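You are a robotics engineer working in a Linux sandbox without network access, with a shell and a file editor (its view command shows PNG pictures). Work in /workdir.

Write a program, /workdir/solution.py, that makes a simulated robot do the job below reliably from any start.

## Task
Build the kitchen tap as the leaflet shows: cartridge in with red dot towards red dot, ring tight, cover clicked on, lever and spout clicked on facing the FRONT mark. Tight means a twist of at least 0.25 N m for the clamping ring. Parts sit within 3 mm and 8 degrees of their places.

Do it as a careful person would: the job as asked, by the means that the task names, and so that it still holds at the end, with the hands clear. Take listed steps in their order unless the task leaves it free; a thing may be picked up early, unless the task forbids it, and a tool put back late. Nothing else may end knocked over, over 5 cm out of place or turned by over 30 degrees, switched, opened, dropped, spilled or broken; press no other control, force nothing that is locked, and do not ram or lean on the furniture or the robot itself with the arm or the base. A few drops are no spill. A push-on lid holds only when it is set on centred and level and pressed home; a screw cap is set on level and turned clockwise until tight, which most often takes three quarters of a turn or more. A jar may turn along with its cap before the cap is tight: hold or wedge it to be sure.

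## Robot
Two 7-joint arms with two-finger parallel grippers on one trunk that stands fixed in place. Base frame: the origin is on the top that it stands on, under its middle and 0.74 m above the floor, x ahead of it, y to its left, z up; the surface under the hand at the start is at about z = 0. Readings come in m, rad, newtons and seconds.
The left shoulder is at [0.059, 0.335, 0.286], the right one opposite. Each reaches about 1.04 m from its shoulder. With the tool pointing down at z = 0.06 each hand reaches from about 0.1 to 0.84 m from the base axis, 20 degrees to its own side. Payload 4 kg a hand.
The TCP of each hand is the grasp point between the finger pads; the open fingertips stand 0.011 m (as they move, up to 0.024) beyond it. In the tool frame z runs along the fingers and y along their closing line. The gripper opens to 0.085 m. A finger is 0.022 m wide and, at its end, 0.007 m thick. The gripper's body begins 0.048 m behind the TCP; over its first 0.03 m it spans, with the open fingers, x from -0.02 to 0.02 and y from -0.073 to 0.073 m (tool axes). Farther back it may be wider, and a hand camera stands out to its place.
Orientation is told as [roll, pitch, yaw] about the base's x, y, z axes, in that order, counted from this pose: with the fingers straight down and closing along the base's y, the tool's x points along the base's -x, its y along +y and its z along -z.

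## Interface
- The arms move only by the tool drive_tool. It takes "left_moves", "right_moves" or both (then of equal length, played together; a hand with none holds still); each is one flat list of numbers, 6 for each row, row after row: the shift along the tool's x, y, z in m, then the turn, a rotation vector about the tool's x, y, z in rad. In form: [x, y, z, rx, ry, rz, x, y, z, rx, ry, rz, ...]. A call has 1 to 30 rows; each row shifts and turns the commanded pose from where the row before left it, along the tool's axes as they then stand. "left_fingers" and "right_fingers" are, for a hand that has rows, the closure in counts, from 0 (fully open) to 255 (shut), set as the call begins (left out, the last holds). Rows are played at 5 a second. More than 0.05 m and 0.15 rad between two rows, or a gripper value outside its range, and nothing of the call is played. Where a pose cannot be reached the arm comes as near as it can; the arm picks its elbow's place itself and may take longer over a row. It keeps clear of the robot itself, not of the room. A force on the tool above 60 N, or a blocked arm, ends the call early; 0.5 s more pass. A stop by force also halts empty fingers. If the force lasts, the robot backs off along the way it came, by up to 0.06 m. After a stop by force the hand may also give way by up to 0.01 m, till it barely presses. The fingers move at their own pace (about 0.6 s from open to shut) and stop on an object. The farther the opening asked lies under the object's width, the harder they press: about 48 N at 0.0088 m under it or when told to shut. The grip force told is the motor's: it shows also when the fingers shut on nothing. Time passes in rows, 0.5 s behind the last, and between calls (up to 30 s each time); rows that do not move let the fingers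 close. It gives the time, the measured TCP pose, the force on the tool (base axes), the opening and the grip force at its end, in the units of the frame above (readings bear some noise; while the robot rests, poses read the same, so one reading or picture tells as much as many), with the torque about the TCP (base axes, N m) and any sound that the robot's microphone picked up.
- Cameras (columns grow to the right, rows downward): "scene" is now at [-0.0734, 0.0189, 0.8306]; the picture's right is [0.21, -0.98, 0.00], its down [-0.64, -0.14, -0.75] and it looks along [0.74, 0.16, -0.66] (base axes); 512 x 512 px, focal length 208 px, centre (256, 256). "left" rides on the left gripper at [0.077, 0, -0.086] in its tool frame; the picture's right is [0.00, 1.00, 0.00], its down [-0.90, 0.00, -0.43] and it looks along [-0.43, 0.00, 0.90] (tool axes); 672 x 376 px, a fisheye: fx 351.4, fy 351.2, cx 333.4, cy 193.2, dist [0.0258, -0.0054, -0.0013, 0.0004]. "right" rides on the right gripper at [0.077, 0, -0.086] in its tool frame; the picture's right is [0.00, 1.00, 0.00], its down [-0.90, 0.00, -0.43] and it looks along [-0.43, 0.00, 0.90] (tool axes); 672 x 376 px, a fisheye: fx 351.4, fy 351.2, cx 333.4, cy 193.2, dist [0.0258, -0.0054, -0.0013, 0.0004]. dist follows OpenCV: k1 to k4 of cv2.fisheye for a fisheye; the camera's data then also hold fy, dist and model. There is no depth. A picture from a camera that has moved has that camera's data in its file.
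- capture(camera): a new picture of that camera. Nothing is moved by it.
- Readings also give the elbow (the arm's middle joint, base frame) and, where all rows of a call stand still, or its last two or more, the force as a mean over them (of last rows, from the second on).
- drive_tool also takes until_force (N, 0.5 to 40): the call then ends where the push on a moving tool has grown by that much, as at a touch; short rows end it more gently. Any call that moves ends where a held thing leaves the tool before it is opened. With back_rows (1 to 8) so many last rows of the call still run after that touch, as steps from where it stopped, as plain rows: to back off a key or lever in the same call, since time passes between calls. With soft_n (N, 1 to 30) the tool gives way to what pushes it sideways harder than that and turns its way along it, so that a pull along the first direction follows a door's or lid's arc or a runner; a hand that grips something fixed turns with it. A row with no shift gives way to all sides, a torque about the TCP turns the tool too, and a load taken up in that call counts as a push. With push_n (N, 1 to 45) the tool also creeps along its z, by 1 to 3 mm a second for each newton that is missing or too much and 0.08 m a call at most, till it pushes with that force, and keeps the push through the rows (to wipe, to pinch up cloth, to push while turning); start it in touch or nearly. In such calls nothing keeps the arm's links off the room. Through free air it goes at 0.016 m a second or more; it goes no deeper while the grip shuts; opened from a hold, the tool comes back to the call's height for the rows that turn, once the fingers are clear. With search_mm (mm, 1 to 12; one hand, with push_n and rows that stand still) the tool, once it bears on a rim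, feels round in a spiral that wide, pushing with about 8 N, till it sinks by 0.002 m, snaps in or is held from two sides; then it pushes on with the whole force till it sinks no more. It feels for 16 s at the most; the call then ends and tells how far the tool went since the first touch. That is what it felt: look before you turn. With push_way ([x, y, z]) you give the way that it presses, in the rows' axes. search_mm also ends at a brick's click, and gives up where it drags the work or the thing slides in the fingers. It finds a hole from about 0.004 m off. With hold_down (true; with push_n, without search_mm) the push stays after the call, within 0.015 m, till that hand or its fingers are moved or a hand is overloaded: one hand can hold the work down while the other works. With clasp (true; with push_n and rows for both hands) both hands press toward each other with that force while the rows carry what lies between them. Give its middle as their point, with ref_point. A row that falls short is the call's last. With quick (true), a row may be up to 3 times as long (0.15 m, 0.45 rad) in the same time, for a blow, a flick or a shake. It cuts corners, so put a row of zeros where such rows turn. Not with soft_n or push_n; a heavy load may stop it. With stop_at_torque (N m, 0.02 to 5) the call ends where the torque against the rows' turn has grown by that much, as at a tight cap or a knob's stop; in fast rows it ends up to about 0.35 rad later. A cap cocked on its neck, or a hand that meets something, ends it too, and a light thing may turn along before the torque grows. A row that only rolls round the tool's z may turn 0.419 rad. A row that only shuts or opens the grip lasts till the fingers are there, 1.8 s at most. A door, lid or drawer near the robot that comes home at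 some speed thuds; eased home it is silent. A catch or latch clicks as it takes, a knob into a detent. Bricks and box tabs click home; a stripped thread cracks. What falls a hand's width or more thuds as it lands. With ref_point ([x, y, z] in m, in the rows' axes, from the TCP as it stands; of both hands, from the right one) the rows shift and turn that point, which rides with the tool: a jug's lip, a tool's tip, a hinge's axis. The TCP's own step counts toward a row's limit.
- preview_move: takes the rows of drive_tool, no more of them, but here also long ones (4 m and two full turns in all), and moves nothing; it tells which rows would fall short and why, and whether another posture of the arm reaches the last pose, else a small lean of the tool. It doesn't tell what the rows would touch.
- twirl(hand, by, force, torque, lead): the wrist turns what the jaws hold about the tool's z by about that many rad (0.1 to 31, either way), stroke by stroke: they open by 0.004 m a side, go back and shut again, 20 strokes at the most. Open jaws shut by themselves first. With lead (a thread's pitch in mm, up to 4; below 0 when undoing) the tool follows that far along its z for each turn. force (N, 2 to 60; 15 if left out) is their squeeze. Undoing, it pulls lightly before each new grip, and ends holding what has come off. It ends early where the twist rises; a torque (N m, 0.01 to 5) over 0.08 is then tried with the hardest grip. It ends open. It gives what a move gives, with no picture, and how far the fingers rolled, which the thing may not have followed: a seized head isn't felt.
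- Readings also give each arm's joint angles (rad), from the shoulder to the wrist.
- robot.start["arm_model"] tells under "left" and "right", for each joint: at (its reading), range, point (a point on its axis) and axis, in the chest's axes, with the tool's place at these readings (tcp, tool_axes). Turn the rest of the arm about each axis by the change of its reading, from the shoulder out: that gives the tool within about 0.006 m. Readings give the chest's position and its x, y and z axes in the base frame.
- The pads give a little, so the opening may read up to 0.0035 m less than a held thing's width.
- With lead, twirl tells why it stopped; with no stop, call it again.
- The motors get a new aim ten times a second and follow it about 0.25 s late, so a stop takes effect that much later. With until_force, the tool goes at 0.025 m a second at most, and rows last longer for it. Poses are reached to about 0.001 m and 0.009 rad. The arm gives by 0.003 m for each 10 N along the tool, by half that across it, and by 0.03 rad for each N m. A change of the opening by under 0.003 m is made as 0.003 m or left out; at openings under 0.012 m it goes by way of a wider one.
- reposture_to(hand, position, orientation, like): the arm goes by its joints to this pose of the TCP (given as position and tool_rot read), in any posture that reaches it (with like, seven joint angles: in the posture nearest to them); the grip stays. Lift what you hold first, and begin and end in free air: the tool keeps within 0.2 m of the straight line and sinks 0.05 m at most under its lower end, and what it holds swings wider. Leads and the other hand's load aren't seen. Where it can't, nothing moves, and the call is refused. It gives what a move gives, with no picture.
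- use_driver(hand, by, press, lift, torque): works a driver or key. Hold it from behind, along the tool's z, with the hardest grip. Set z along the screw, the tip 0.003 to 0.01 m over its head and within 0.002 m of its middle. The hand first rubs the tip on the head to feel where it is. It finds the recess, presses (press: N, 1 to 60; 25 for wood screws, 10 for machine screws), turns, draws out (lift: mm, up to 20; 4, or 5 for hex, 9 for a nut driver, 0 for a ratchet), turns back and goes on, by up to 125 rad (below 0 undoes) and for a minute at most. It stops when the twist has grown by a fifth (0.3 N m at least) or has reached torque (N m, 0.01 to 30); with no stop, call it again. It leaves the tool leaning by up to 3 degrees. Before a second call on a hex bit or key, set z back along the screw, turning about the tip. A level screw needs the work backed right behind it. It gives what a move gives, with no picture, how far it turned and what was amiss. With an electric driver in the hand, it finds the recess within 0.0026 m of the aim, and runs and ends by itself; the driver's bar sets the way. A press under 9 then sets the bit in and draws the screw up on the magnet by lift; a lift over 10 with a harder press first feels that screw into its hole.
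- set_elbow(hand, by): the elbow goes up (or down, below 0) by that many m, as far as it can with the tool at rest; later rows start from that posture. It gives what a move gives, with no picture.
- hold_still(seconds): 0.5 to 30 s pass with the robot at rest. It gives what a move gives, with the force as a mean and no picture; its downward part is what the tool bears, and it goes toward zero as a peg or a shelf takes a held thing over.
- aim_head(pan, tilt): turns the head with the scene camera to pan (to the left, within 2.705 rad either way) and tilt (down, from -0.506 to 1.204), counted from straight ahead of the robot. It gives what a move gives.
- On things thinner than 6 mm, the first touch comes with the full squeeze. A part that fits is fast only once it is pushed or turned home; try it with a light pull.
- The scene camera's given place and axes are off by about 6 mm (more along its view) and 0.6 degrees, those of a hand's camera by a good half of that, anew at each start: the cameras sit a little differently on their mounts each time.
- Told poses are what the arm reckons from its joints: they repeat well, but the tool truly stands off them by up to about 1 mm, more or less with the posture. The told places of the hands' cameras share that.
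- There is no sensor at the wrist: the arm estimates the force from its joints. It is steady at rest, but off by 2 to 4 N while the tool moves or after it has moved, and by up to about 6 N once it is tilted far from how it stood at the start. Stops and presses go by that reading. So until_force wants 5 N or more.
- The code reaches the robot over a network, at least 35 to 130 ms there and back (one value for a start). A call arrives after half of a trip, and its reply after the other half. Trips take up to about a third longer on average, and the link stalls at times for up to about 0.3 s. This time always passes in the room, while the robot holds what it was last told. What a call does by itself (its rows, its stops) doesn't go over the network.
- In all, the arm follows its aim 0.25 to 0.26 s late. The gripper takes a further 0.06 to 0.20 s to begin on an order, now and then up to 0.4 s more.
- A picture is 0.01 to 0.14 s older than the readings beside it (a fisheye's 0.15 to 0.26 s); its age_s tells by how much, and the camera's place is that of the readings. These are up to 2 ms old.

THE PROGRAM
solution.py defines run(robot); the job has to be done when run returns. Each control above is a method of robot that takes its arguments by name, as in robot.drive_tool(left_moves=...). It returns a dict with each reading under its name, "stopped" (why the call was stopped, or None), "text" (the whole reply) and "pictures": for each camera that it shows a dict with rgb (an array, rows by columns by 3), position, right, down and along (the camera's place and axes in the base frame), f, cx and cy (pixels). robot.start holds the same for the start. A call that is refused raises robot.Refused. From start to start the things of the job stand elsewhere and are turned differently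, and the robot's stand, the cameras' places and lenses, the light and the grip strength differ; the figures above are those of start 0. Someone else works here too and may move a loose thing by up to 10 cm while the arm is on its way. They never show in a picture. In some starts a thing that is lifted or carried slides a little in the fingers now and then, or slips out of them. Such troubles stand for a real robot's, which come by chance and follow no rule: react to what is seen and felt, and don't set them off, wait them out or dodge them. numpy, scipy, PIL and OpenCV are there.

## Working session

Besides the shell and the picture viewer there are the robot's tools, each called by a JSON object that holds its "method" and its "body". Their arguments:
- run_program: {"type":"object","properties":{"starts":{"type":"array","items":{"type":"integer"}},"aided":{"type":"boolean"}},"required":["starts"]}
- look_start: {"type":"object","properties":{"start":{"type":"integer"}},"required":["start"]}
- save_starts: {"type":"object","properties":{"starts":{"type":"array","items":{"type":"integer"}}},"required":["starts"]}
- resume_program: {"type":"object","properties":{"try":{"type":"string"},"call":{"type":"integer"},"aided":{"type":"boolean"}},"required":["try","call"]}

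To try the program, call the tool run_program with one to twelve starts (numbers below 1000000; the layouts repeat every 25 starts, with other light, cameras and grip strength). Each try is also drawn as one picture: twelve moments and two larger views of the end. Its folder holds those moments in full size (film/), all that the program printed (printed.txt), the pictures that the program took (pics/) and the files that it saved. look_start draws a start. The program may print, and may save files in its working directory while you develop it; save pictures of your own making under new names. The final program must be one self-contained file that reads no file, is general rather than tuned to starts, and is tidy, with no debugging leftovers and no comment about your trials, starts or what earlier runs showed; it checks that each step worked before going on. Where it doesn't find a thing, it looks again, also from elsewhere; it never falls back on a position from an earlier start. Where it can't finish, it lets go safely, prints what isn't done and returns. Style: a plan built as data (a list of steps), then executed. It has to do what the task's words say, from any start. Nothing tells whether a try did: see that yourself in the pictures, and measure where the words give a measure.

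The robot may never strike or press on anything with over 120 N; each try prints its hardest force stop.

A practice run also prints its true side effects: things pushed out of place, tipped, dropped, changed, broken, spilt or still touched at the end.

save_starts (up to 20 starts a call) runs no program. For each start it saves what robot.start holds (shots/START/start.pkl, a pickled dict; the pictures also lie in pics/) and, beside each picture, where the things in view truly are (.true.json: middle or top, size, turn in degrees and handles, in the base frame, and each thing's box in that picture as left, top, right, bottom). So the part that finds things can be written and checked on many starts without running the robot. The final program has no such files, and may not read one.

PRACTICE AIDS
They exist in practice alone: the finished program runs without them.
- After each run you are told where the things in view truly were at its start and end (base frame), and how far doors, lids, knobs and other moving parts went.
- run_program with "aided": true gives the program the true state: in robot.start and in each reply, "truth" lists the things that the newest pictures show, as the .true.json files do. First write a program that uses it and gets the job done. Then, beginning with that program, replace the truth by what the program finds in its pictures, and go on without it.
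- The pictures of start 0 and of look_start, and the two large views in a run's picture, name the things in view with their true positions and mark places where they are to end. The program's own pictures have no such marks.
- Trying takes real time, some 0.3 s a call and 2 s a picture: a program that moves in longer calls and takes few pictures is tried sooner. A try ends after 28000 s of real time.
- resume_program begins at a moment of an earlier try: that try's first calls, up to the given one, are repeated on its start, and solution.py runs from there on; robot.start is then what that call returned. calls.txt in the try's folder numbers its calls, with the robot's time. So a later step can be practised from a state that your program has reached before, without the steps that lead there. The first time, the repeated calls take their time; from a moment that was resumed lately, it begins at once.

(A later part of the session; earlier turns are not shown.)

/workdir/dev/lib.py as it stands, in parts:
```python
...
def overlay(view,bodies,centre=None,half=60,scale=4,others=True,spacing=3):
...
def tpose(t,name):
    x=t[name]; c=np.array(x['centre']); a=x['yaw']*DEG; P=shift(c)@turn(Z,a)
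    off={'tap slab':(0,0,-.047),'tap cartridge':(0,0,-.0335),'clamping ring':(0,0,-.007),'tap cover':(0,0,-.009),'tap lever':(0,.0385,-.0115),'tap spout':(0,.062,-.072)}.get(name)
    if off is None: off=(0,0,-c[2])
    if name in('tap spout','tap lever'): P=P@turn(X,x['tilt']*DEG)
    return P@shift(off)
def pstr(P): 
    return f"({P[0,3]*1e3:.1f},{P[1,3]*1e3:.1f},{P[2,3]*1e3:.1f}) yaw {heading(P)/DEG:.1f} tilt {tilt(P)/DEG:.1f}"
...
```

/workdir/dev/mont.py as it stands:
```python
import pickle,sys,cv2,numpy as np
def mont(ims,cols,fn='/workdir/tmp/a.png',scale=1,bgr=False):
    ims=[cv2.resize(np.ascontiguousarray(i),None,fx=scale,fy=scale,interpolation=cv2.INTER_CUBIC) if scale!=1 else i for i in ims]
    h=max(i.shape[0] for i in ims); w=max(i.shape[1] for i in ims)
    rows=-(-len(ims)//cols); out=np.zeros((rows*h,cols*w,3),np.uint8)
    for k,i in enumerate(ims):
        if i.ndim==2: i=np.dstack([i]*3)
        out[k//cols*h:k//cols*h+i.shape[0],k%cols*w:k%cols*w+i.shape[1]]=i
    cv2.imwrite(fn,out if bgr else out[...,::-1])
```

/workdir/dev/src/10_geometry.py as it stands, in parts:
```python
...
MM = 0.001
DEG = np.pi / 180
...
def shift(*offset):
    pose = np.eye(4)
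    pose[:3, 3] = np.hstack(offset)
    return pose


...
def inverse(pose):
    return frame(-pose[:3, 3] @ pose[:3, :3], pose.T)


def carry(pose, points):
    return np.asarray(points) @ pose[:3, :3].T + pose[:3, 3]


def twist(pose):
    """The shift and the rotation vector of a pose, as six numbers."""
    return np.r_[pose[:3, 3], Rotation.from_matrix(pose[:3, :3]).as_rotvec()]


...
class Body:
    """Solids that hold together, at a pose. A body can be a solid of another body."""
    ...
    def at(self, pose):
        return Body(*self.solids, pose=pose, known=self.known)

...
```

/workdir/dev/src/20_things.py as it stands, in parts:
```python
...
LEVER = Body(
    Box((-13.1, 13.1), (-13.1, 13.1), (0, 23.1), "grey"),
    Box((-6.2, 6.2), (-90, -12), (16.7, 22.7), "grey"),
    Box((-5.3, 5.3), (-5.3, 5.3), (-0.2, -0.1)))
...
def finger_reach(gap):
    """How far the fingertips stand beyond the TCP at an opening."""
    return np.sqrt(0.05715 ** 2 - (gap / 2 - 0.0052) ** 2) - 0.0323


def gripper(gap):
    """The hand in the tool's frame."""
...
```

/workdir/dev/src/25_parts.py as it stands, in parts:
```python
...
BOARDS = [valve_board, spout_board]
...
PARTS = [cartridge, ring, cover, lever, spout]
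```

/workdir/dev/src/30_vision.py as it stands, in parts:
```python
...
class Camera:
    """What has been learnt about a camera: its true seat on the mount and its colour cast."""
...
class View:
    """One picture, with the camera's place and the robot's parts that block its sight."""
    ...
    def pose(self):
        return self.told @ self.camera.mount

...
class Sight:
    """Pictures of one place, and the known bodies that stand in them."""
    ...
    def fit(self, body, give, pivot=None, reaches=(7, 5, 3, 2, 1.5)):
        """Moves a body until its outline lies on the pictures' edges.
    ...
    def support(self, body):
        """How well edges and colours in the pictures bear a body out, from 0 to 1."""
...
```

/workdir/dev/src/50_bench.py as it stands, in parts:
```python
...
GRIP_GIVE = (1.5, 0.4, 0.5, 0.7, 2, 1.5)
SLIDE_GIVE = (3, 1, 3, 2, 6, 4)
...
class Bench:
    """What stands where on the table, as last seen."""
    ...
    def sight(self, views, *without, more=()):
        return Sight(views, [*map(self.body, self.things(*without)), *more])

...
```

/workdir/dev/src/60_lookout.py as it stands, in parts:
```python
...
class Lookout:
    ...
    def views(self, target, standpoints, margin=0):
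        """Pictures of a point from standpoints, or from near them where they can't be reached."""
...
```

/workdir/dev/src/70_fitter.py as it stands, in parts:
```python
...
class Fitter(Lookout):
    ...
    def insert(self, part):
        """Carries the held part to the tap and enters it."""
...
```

```bash
cd /workdir; cat >> dev/lib.py <<'E'
NAMES={'cartridge':'tap cartridge','clamping ring':'clamping ring','cover':'tap cover','lever':'tap lever','spout':'tap spout','slab':'tap slab'}
THING={t.name:t for t in PARTS+[slab,leaflet]+BOARDS}
def run_dir(r): return sorted(glob.glob(f'/workdir/runs/{r}*'))[0]
def views_of(r):
    out=pickle.load(open(run_dir(r)+'/views.pkl','rb'))
    for d in out: d['view']=View(d['pic'],Camera(d['mount'],d['balance'],True),[gripper(d['gap']).at(d['tool'])])
    return out
def bench_of(d):
    b=Bench(); b.places={THING[k]:v for k,v in d['places'].items()}; return b
def w6(P): v=twist(P); return '['+' '.join(f'{x:5.1f}' for x in np.r_[v[:3]/MM,v[3:]/DEG])+']'
E
cat > tmp/t5.py <<'E'
import sys; sys.path.insert(0,'dev')
from lib import *
V=views_of('019'); ims=[]
for i,d in enumerate(V):
    if d['load']:
        n,h=d['load']; t=d['truth'].get(NAMES[n]); print(i,d['call'],d['by'],n,'prior',pstr(d['tool']@h),'| true',pstr(tpose(d['truth'],NAMES[n])),'seat',pstr(d['places']['slab']@THING[n].seat))
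    if 350<d['call']<400: ims.append(d['pic']['rgb'])
mont(ims,2)
E
python tmp/t5.py
```

```text
21 89 g/aim cartridge prior (482.7,43.3,114.2) yaw 94.6 tilt 0.1 | true (483.0,44.0,110.5) yaw 95.0 tilt 0.0 seat (482.3,42.8,54.1) yaw 94.5 tilt 0.2
22 100 g/aim cartridge prior (482.5,42.1,96.5) yaw 94.4 tilt 0.3 | true (483.0,43.0,96.5) yaw 94.0 tilt 0.0 seat (482.6,42.3,53.7) yaw 94.6 tilt 0.2
33 184 g/aim clamping ring prior (482.6,43.0,146.2) yaw 94.5 tilt 0.2 | true (483.0,44.0,146.0) yaw 99.0 tilt 0.0 seat (482.5,42.8,86.1) yaw 94.5 tilt 0.1
34 195 g/aim clamping ring prior (482.6,42.5,99.1) yaw 94.5 tilt 0.3 | true (483.0,43.0,99.0) yaw 99.0 tilt 0.0 seat (482.7,42.1,85.7) yaw 94.5 tilt 0.1
43 286 g/aim cover prior (482.5,43.6,146.4) yaw 94.8 tilt 0.3 | true (482.0,44.0,147.0) yaw 100.0 tilt 0.0 seat (482.2,43.0,86.8) yaw 94.8 tilt 0.3
44 297 g/aim cover prior (482.7,42.9,103.2) yaw 94.7 tilt 0.6 | true (483.0,44.0,104.0) yaw 100.0 tilt 0.0 seat (482.5,42.2,85.6) yaw 94.6 tilt 0.2
50 353 g/aim lever prior (482.4,43.2,169.3) yaw 94.3 tilt 0.0 | true (483.3,43.6,170.9) yaw 95.0 tilt 2.0 seat (482.3,42.8,109.5) yaw 94.5 tilt 0.1
51 364 g/aim lever prior (481.6,41.7,130.0) yaw 94.2 tilt 0.2 | true (485.0,43.3,137.5) yaw 94.0 tilt 3.0 seat (481.7,42.3,108.8) yaw 94.1 tilt 0.2
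```

View /workdir/tmp/a.png

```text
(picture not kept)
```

```bash
cd /workdir; cat > tmp/t6.py <<'E'
import sys; sys.path.insert(0,'dev')
from lib import *
V=views_of('019'); ims=[]
d=V[50]; v=d['view']; b=bench_of(d); n,h=d['load']; part=THING[n]
S=b.sight([v],part); e=part.shape.at(d['tool']@h); pivot=d['tool']@shift(0,0,finger_reach(.026)-.005)
st=S.fit(e,GRIP_GIVE,pivot); sl=part.shape.at(V[51]['tool']@V[51]['load'][1]); sl=part.shape.at(d['tool']@V[51]['load'][1])
for x in (e,st,sl):
    print(w6(inverse(d['tool'])@x.pose@inverse(h)),round(S.support(x),2)); ims.append(overlay(v,[x],carry(e.pose,(0,-.013,.015)),85,2.6))
mont(ims,3)
E
python tmp/t6.py
```

```text
[ -0.0   0.0   0.0   0.0  -0.0   0.0] 0.28
[ -0.2   0.8   0.6   0.3   0.8  -0.6] 0.51
[ -2.5   0.7   4.2   2.0  -2.1   0.0] 0.6
```

View /workdir/tmp/a.png

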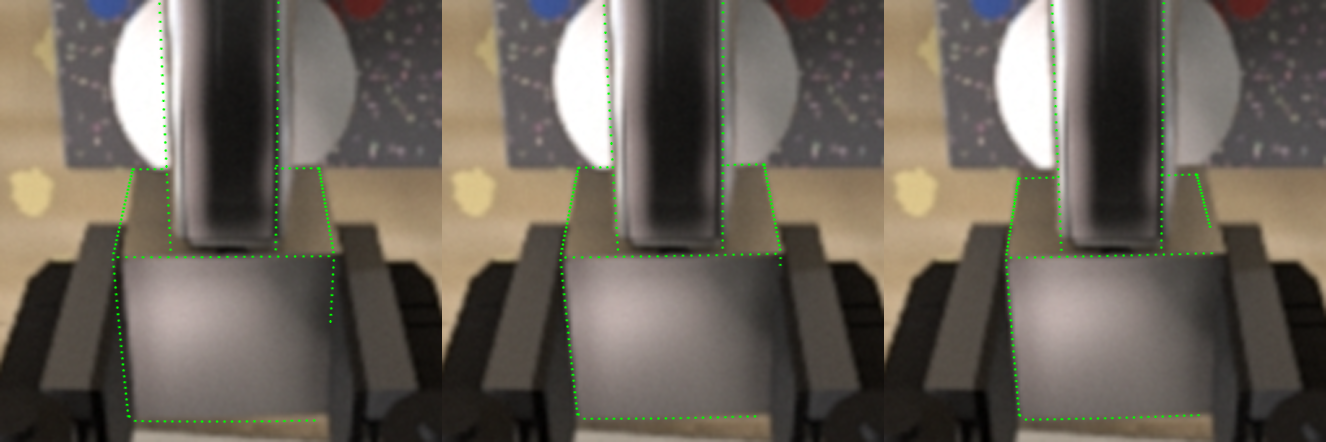

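```bash
cd /workdir; cat > tmp/t7.py <<'E'
import sys; sys.path.insert(0,'dev')
from lib import *
V=views_of('019'); ims=[]
for i,d in enumerate(V[:56]): print(i,d['call'],d['by'],end=' | ')
P=V[50]['places'].get('lever')
HUB=Body(LEVER.solids[0])
vs=[V[i]['view'] for i in (47,48,49)]; P=V[49]['places']['lever']
hub=Sight(vs).fit(HUB.at(P),(1,1,1,2,2,2)); print(pstr(hub.pose),pstr(P))
for v in vs: ims.append(overlay(v,[],carry(P,(0,-.035,.015)),100,3))
for i in (52,53,54): ims.append(overlay(V[i]['view'],[],(.505,.042,.09),100,3))
mont(ims,3)
E
python tmp/t7.py
```

```text
0 10 learn_camera/views | 1 13 learn_camera/views | 2 16 learn_camera/views | 3 19 learn_camera/views | 4 22 learn_camera/views | 5 25 learn_camera/views | 6 29 survey/views | 7 32 survey/views | 8 35 survey/views | 9 39 learn_camera/views | 10 42 learn_camera/views | 11 45 learn_camera/views | 12 48 learn_camera/views | 13 51 learn_camera/views | 14 54 learn_camera/views | 15 57 survey/views | 16 60 survey/views | 17 63 survey/views | 18 66 examine/views | 19 69 examine/views | 20 73 g/take | 21 89 g/aim | 22 100 g/aim | 23 121 examine/views | 24 124 examine/views | 25 127 examine/views | 26 130 examine/views | 27 134 g/take | 28 155 examine/views | 29 158 examine/views | 30 161 examine/views | 31 164 examine/views | 32 168 g/take | 33 184 g/aim | 34 195 g/aim | 35 222 examine/views | 36 225 examine/views | 37 229 g/take | 38 257 examine/views | 39 260 examine/views | 40 263 examine/views | 41 266 examine/views | 42 270 g/take | 43 286 g/aim | 44 297 g/aim | 45 321 examine/views | 46 324 examine/views | 47 328 examine/views | 48 333 examine/views | 49 339 g/take | 50 353 g/aim | 51 364 g/aim | 52 392 examine/views | 53 395 examine/views | 54 398 survey/views | 55 401 survey/views | (400.3,201.8,18.5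) yaw 84.2 tilt 2.1 (400.2,201.3,18.6) yaw 84.5 tilt 3.1
```

View /workdir/tmp/a.png

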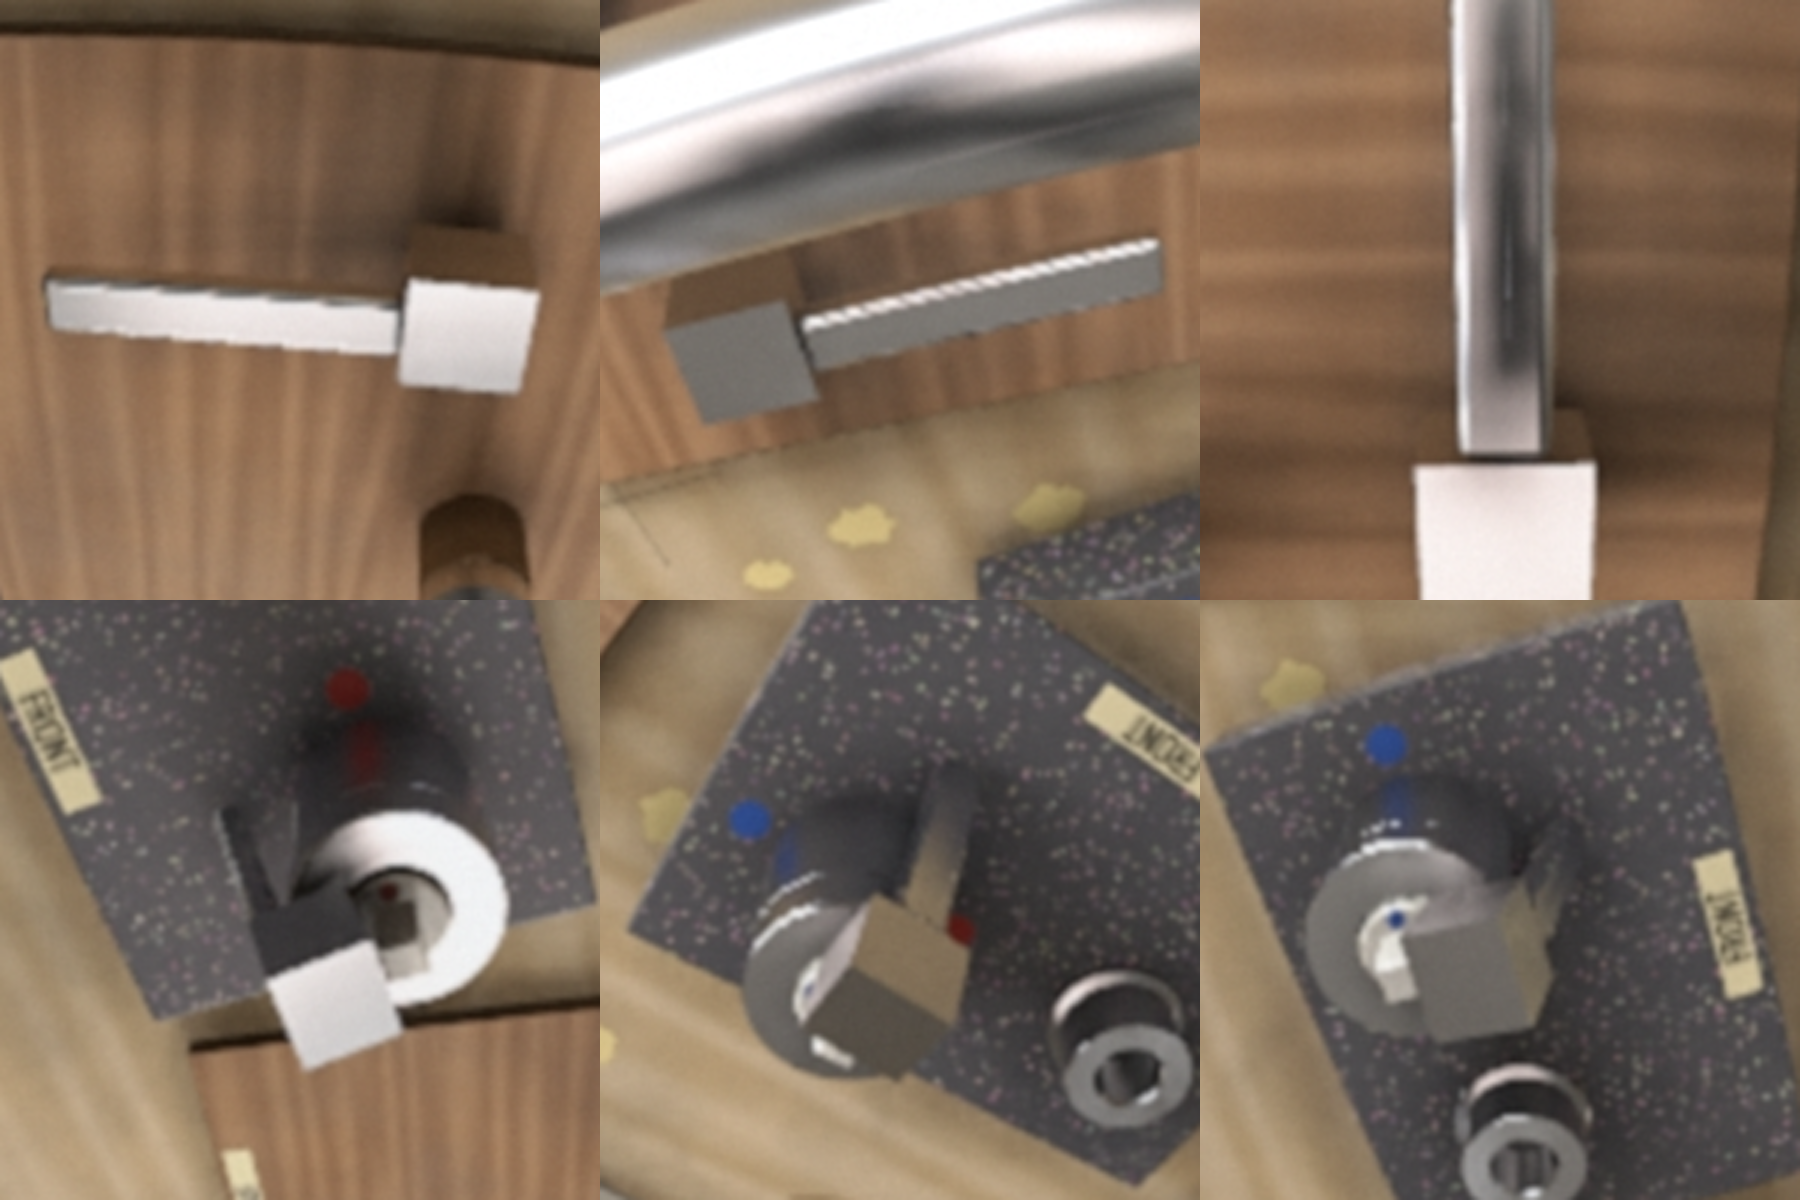

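```bash
cd /workdir; cat > tmp/t8.py <<'E'
import sys; sys.path.insert(0,'dev')
from lib import *
V=views_of('019'); ims=[]
for i,half in((22,80),(34,95),(44,105)):
    d=V[i]; v=d['view']; b=bench_of(d); n,h=d['load']; part=THING[n]
    v.blinds=[gripper(d['gap']+.003).at(d['tool'])]
    S=b.sight([v],part); e=part.shape.at(d['tool']@h); pivot=d['tool']@shift(0,0,finger_reach(d['gap'])-.005)
    st=S.fit(e,GRIP_GIVE,pivot); lo=S.fit(e,SLIDE_GIVE,pivot)
    print(n,w6(inverse(d['tool'])@st.pose@inverse(h)),round(S.support(st),2),w6(inverse(d['tool'])@lo.pose@inverse(h)),round(S.support(lo),2))
    c=carry(e.pose,(0,0,.045 if i==22 else .01))
    ims+=[overlay(v,[],c,half,280/half),overlay(v,[st],c,half,280/half)]
mont(ims[::2]+ims[1::2],3)
E
python tmp/t8.py
```

```text
cartridge [ -0.4   0.1   0.1   0.1   0.1  -0.1] 0.53 [ -0.5   0.2   0.4   0.1   0.2  -0.5] 0.54
clamping ring [ -0.3   0.1  -0.2   0.2   0.9   0.0] 0.45 [ -0.2   0.1  -0.5   0.4   1.2  -0.0] 0.45
cover [ -0.3   0.3  -0.5   0.1   1.3  -0.0] 0.46 [ -0.1   0.2  -0.9  -0.1   1.7  -0.0] 0.46
```

View /workdir/tmp/a.png

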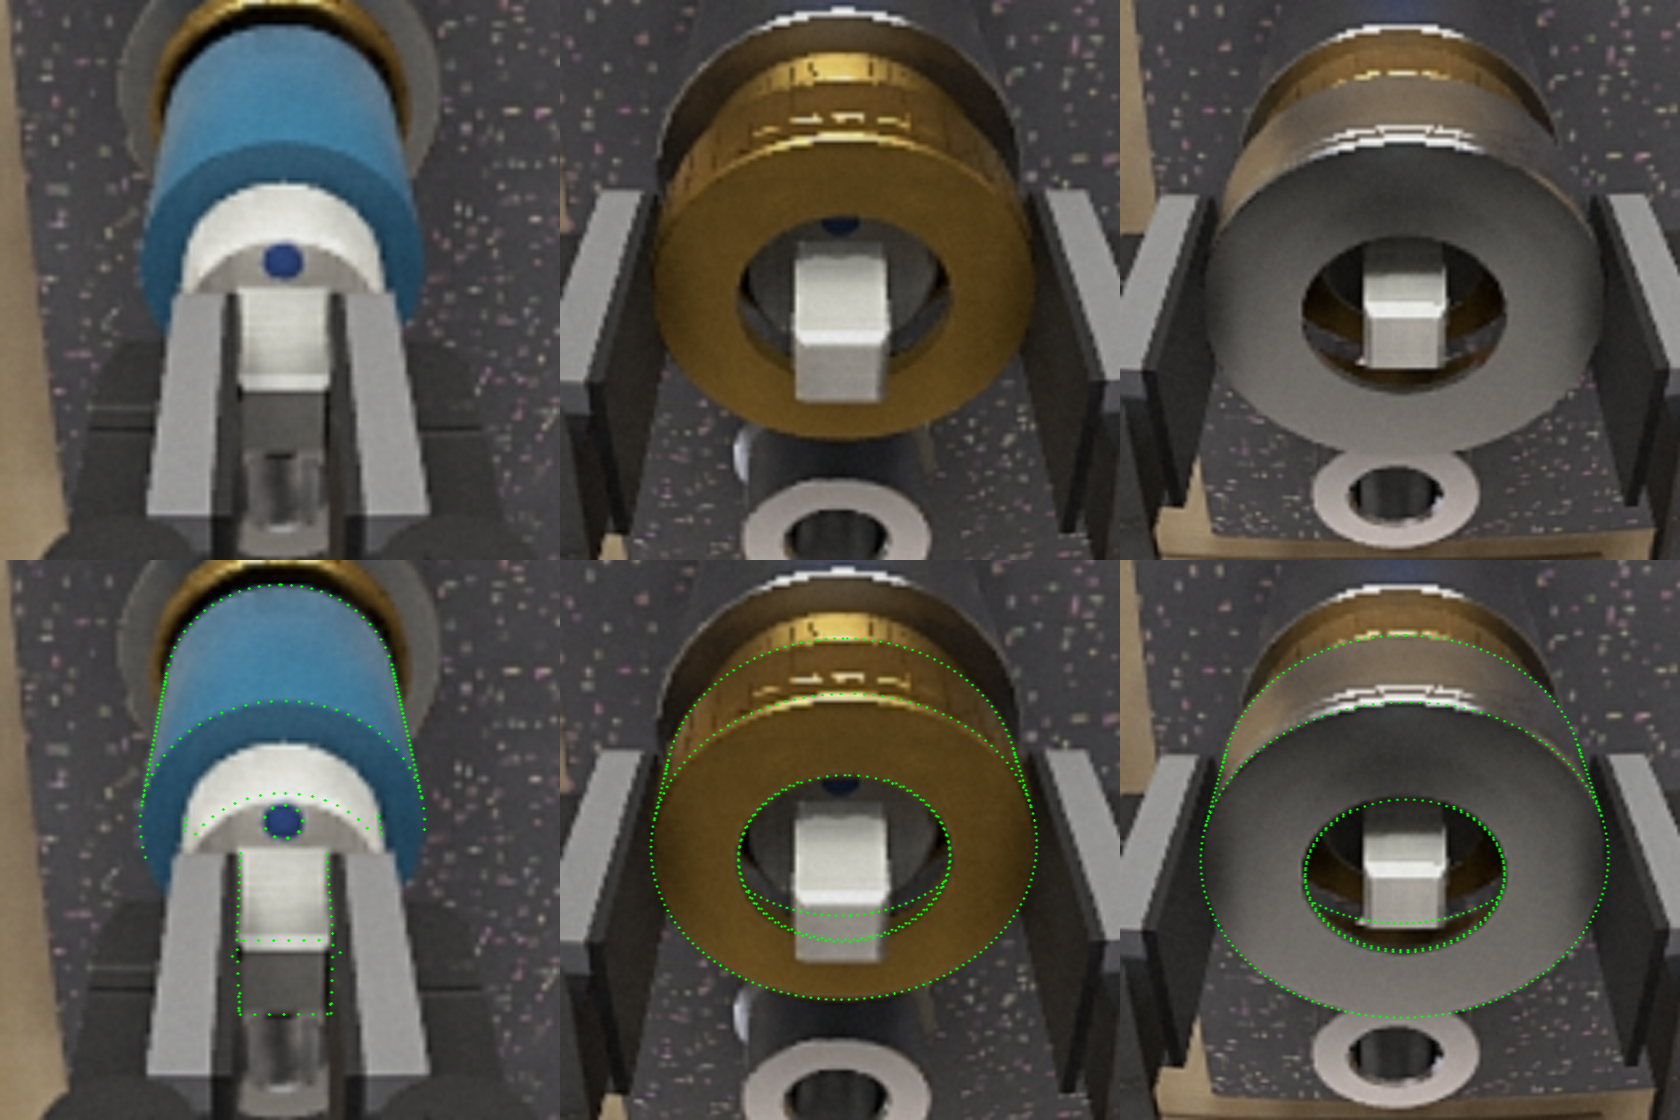

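```bash
cd /workdir; wc -l dev/src/*.py dev/*.py; cat dev/build.sh
```

```text
   334 dev/src/10_geometry.py
    82 dev/src/20_things.py
   108 dev/src/25_parts.py
   343 dev/src/30_vision.py
   344 dev/src/40_motion.py
   123 dev/src/50_bench.py
   172 dev/src/60_lookout.py
   326 dev/src/70_fitter.py
    72 dev/src/80_plan.py
    32 dev/ba.py
    82 dev/base.py
    30 dev/cam.py
    46 dev/collect1.py
    25 dev/dims.py
    15 dev/e1.py
    34 dev/e2.py
    12 dev/e3.py
    21 dev/e4.py
    17 dev/e5.py
    30 dev/e6.py
    30 dev/e7.py
    51 dev/e8.py
     8 dev/e9.py
    25 dev/kin.py
    40 dev/lib.py
    56 dev/log.py
    29 dev/meas.py
     1 dev/model16.py
     9 dev/mont.py
  2497 total
#!/bin/bash
# build.sh [extra dev files...] -> /workdir/solution.py
cd /workdir/dev; cat src/*.py "$@" > /workdir/solution.py; python -c "import ast;ast.parse(open('/workdir/solution.py').read())"
```

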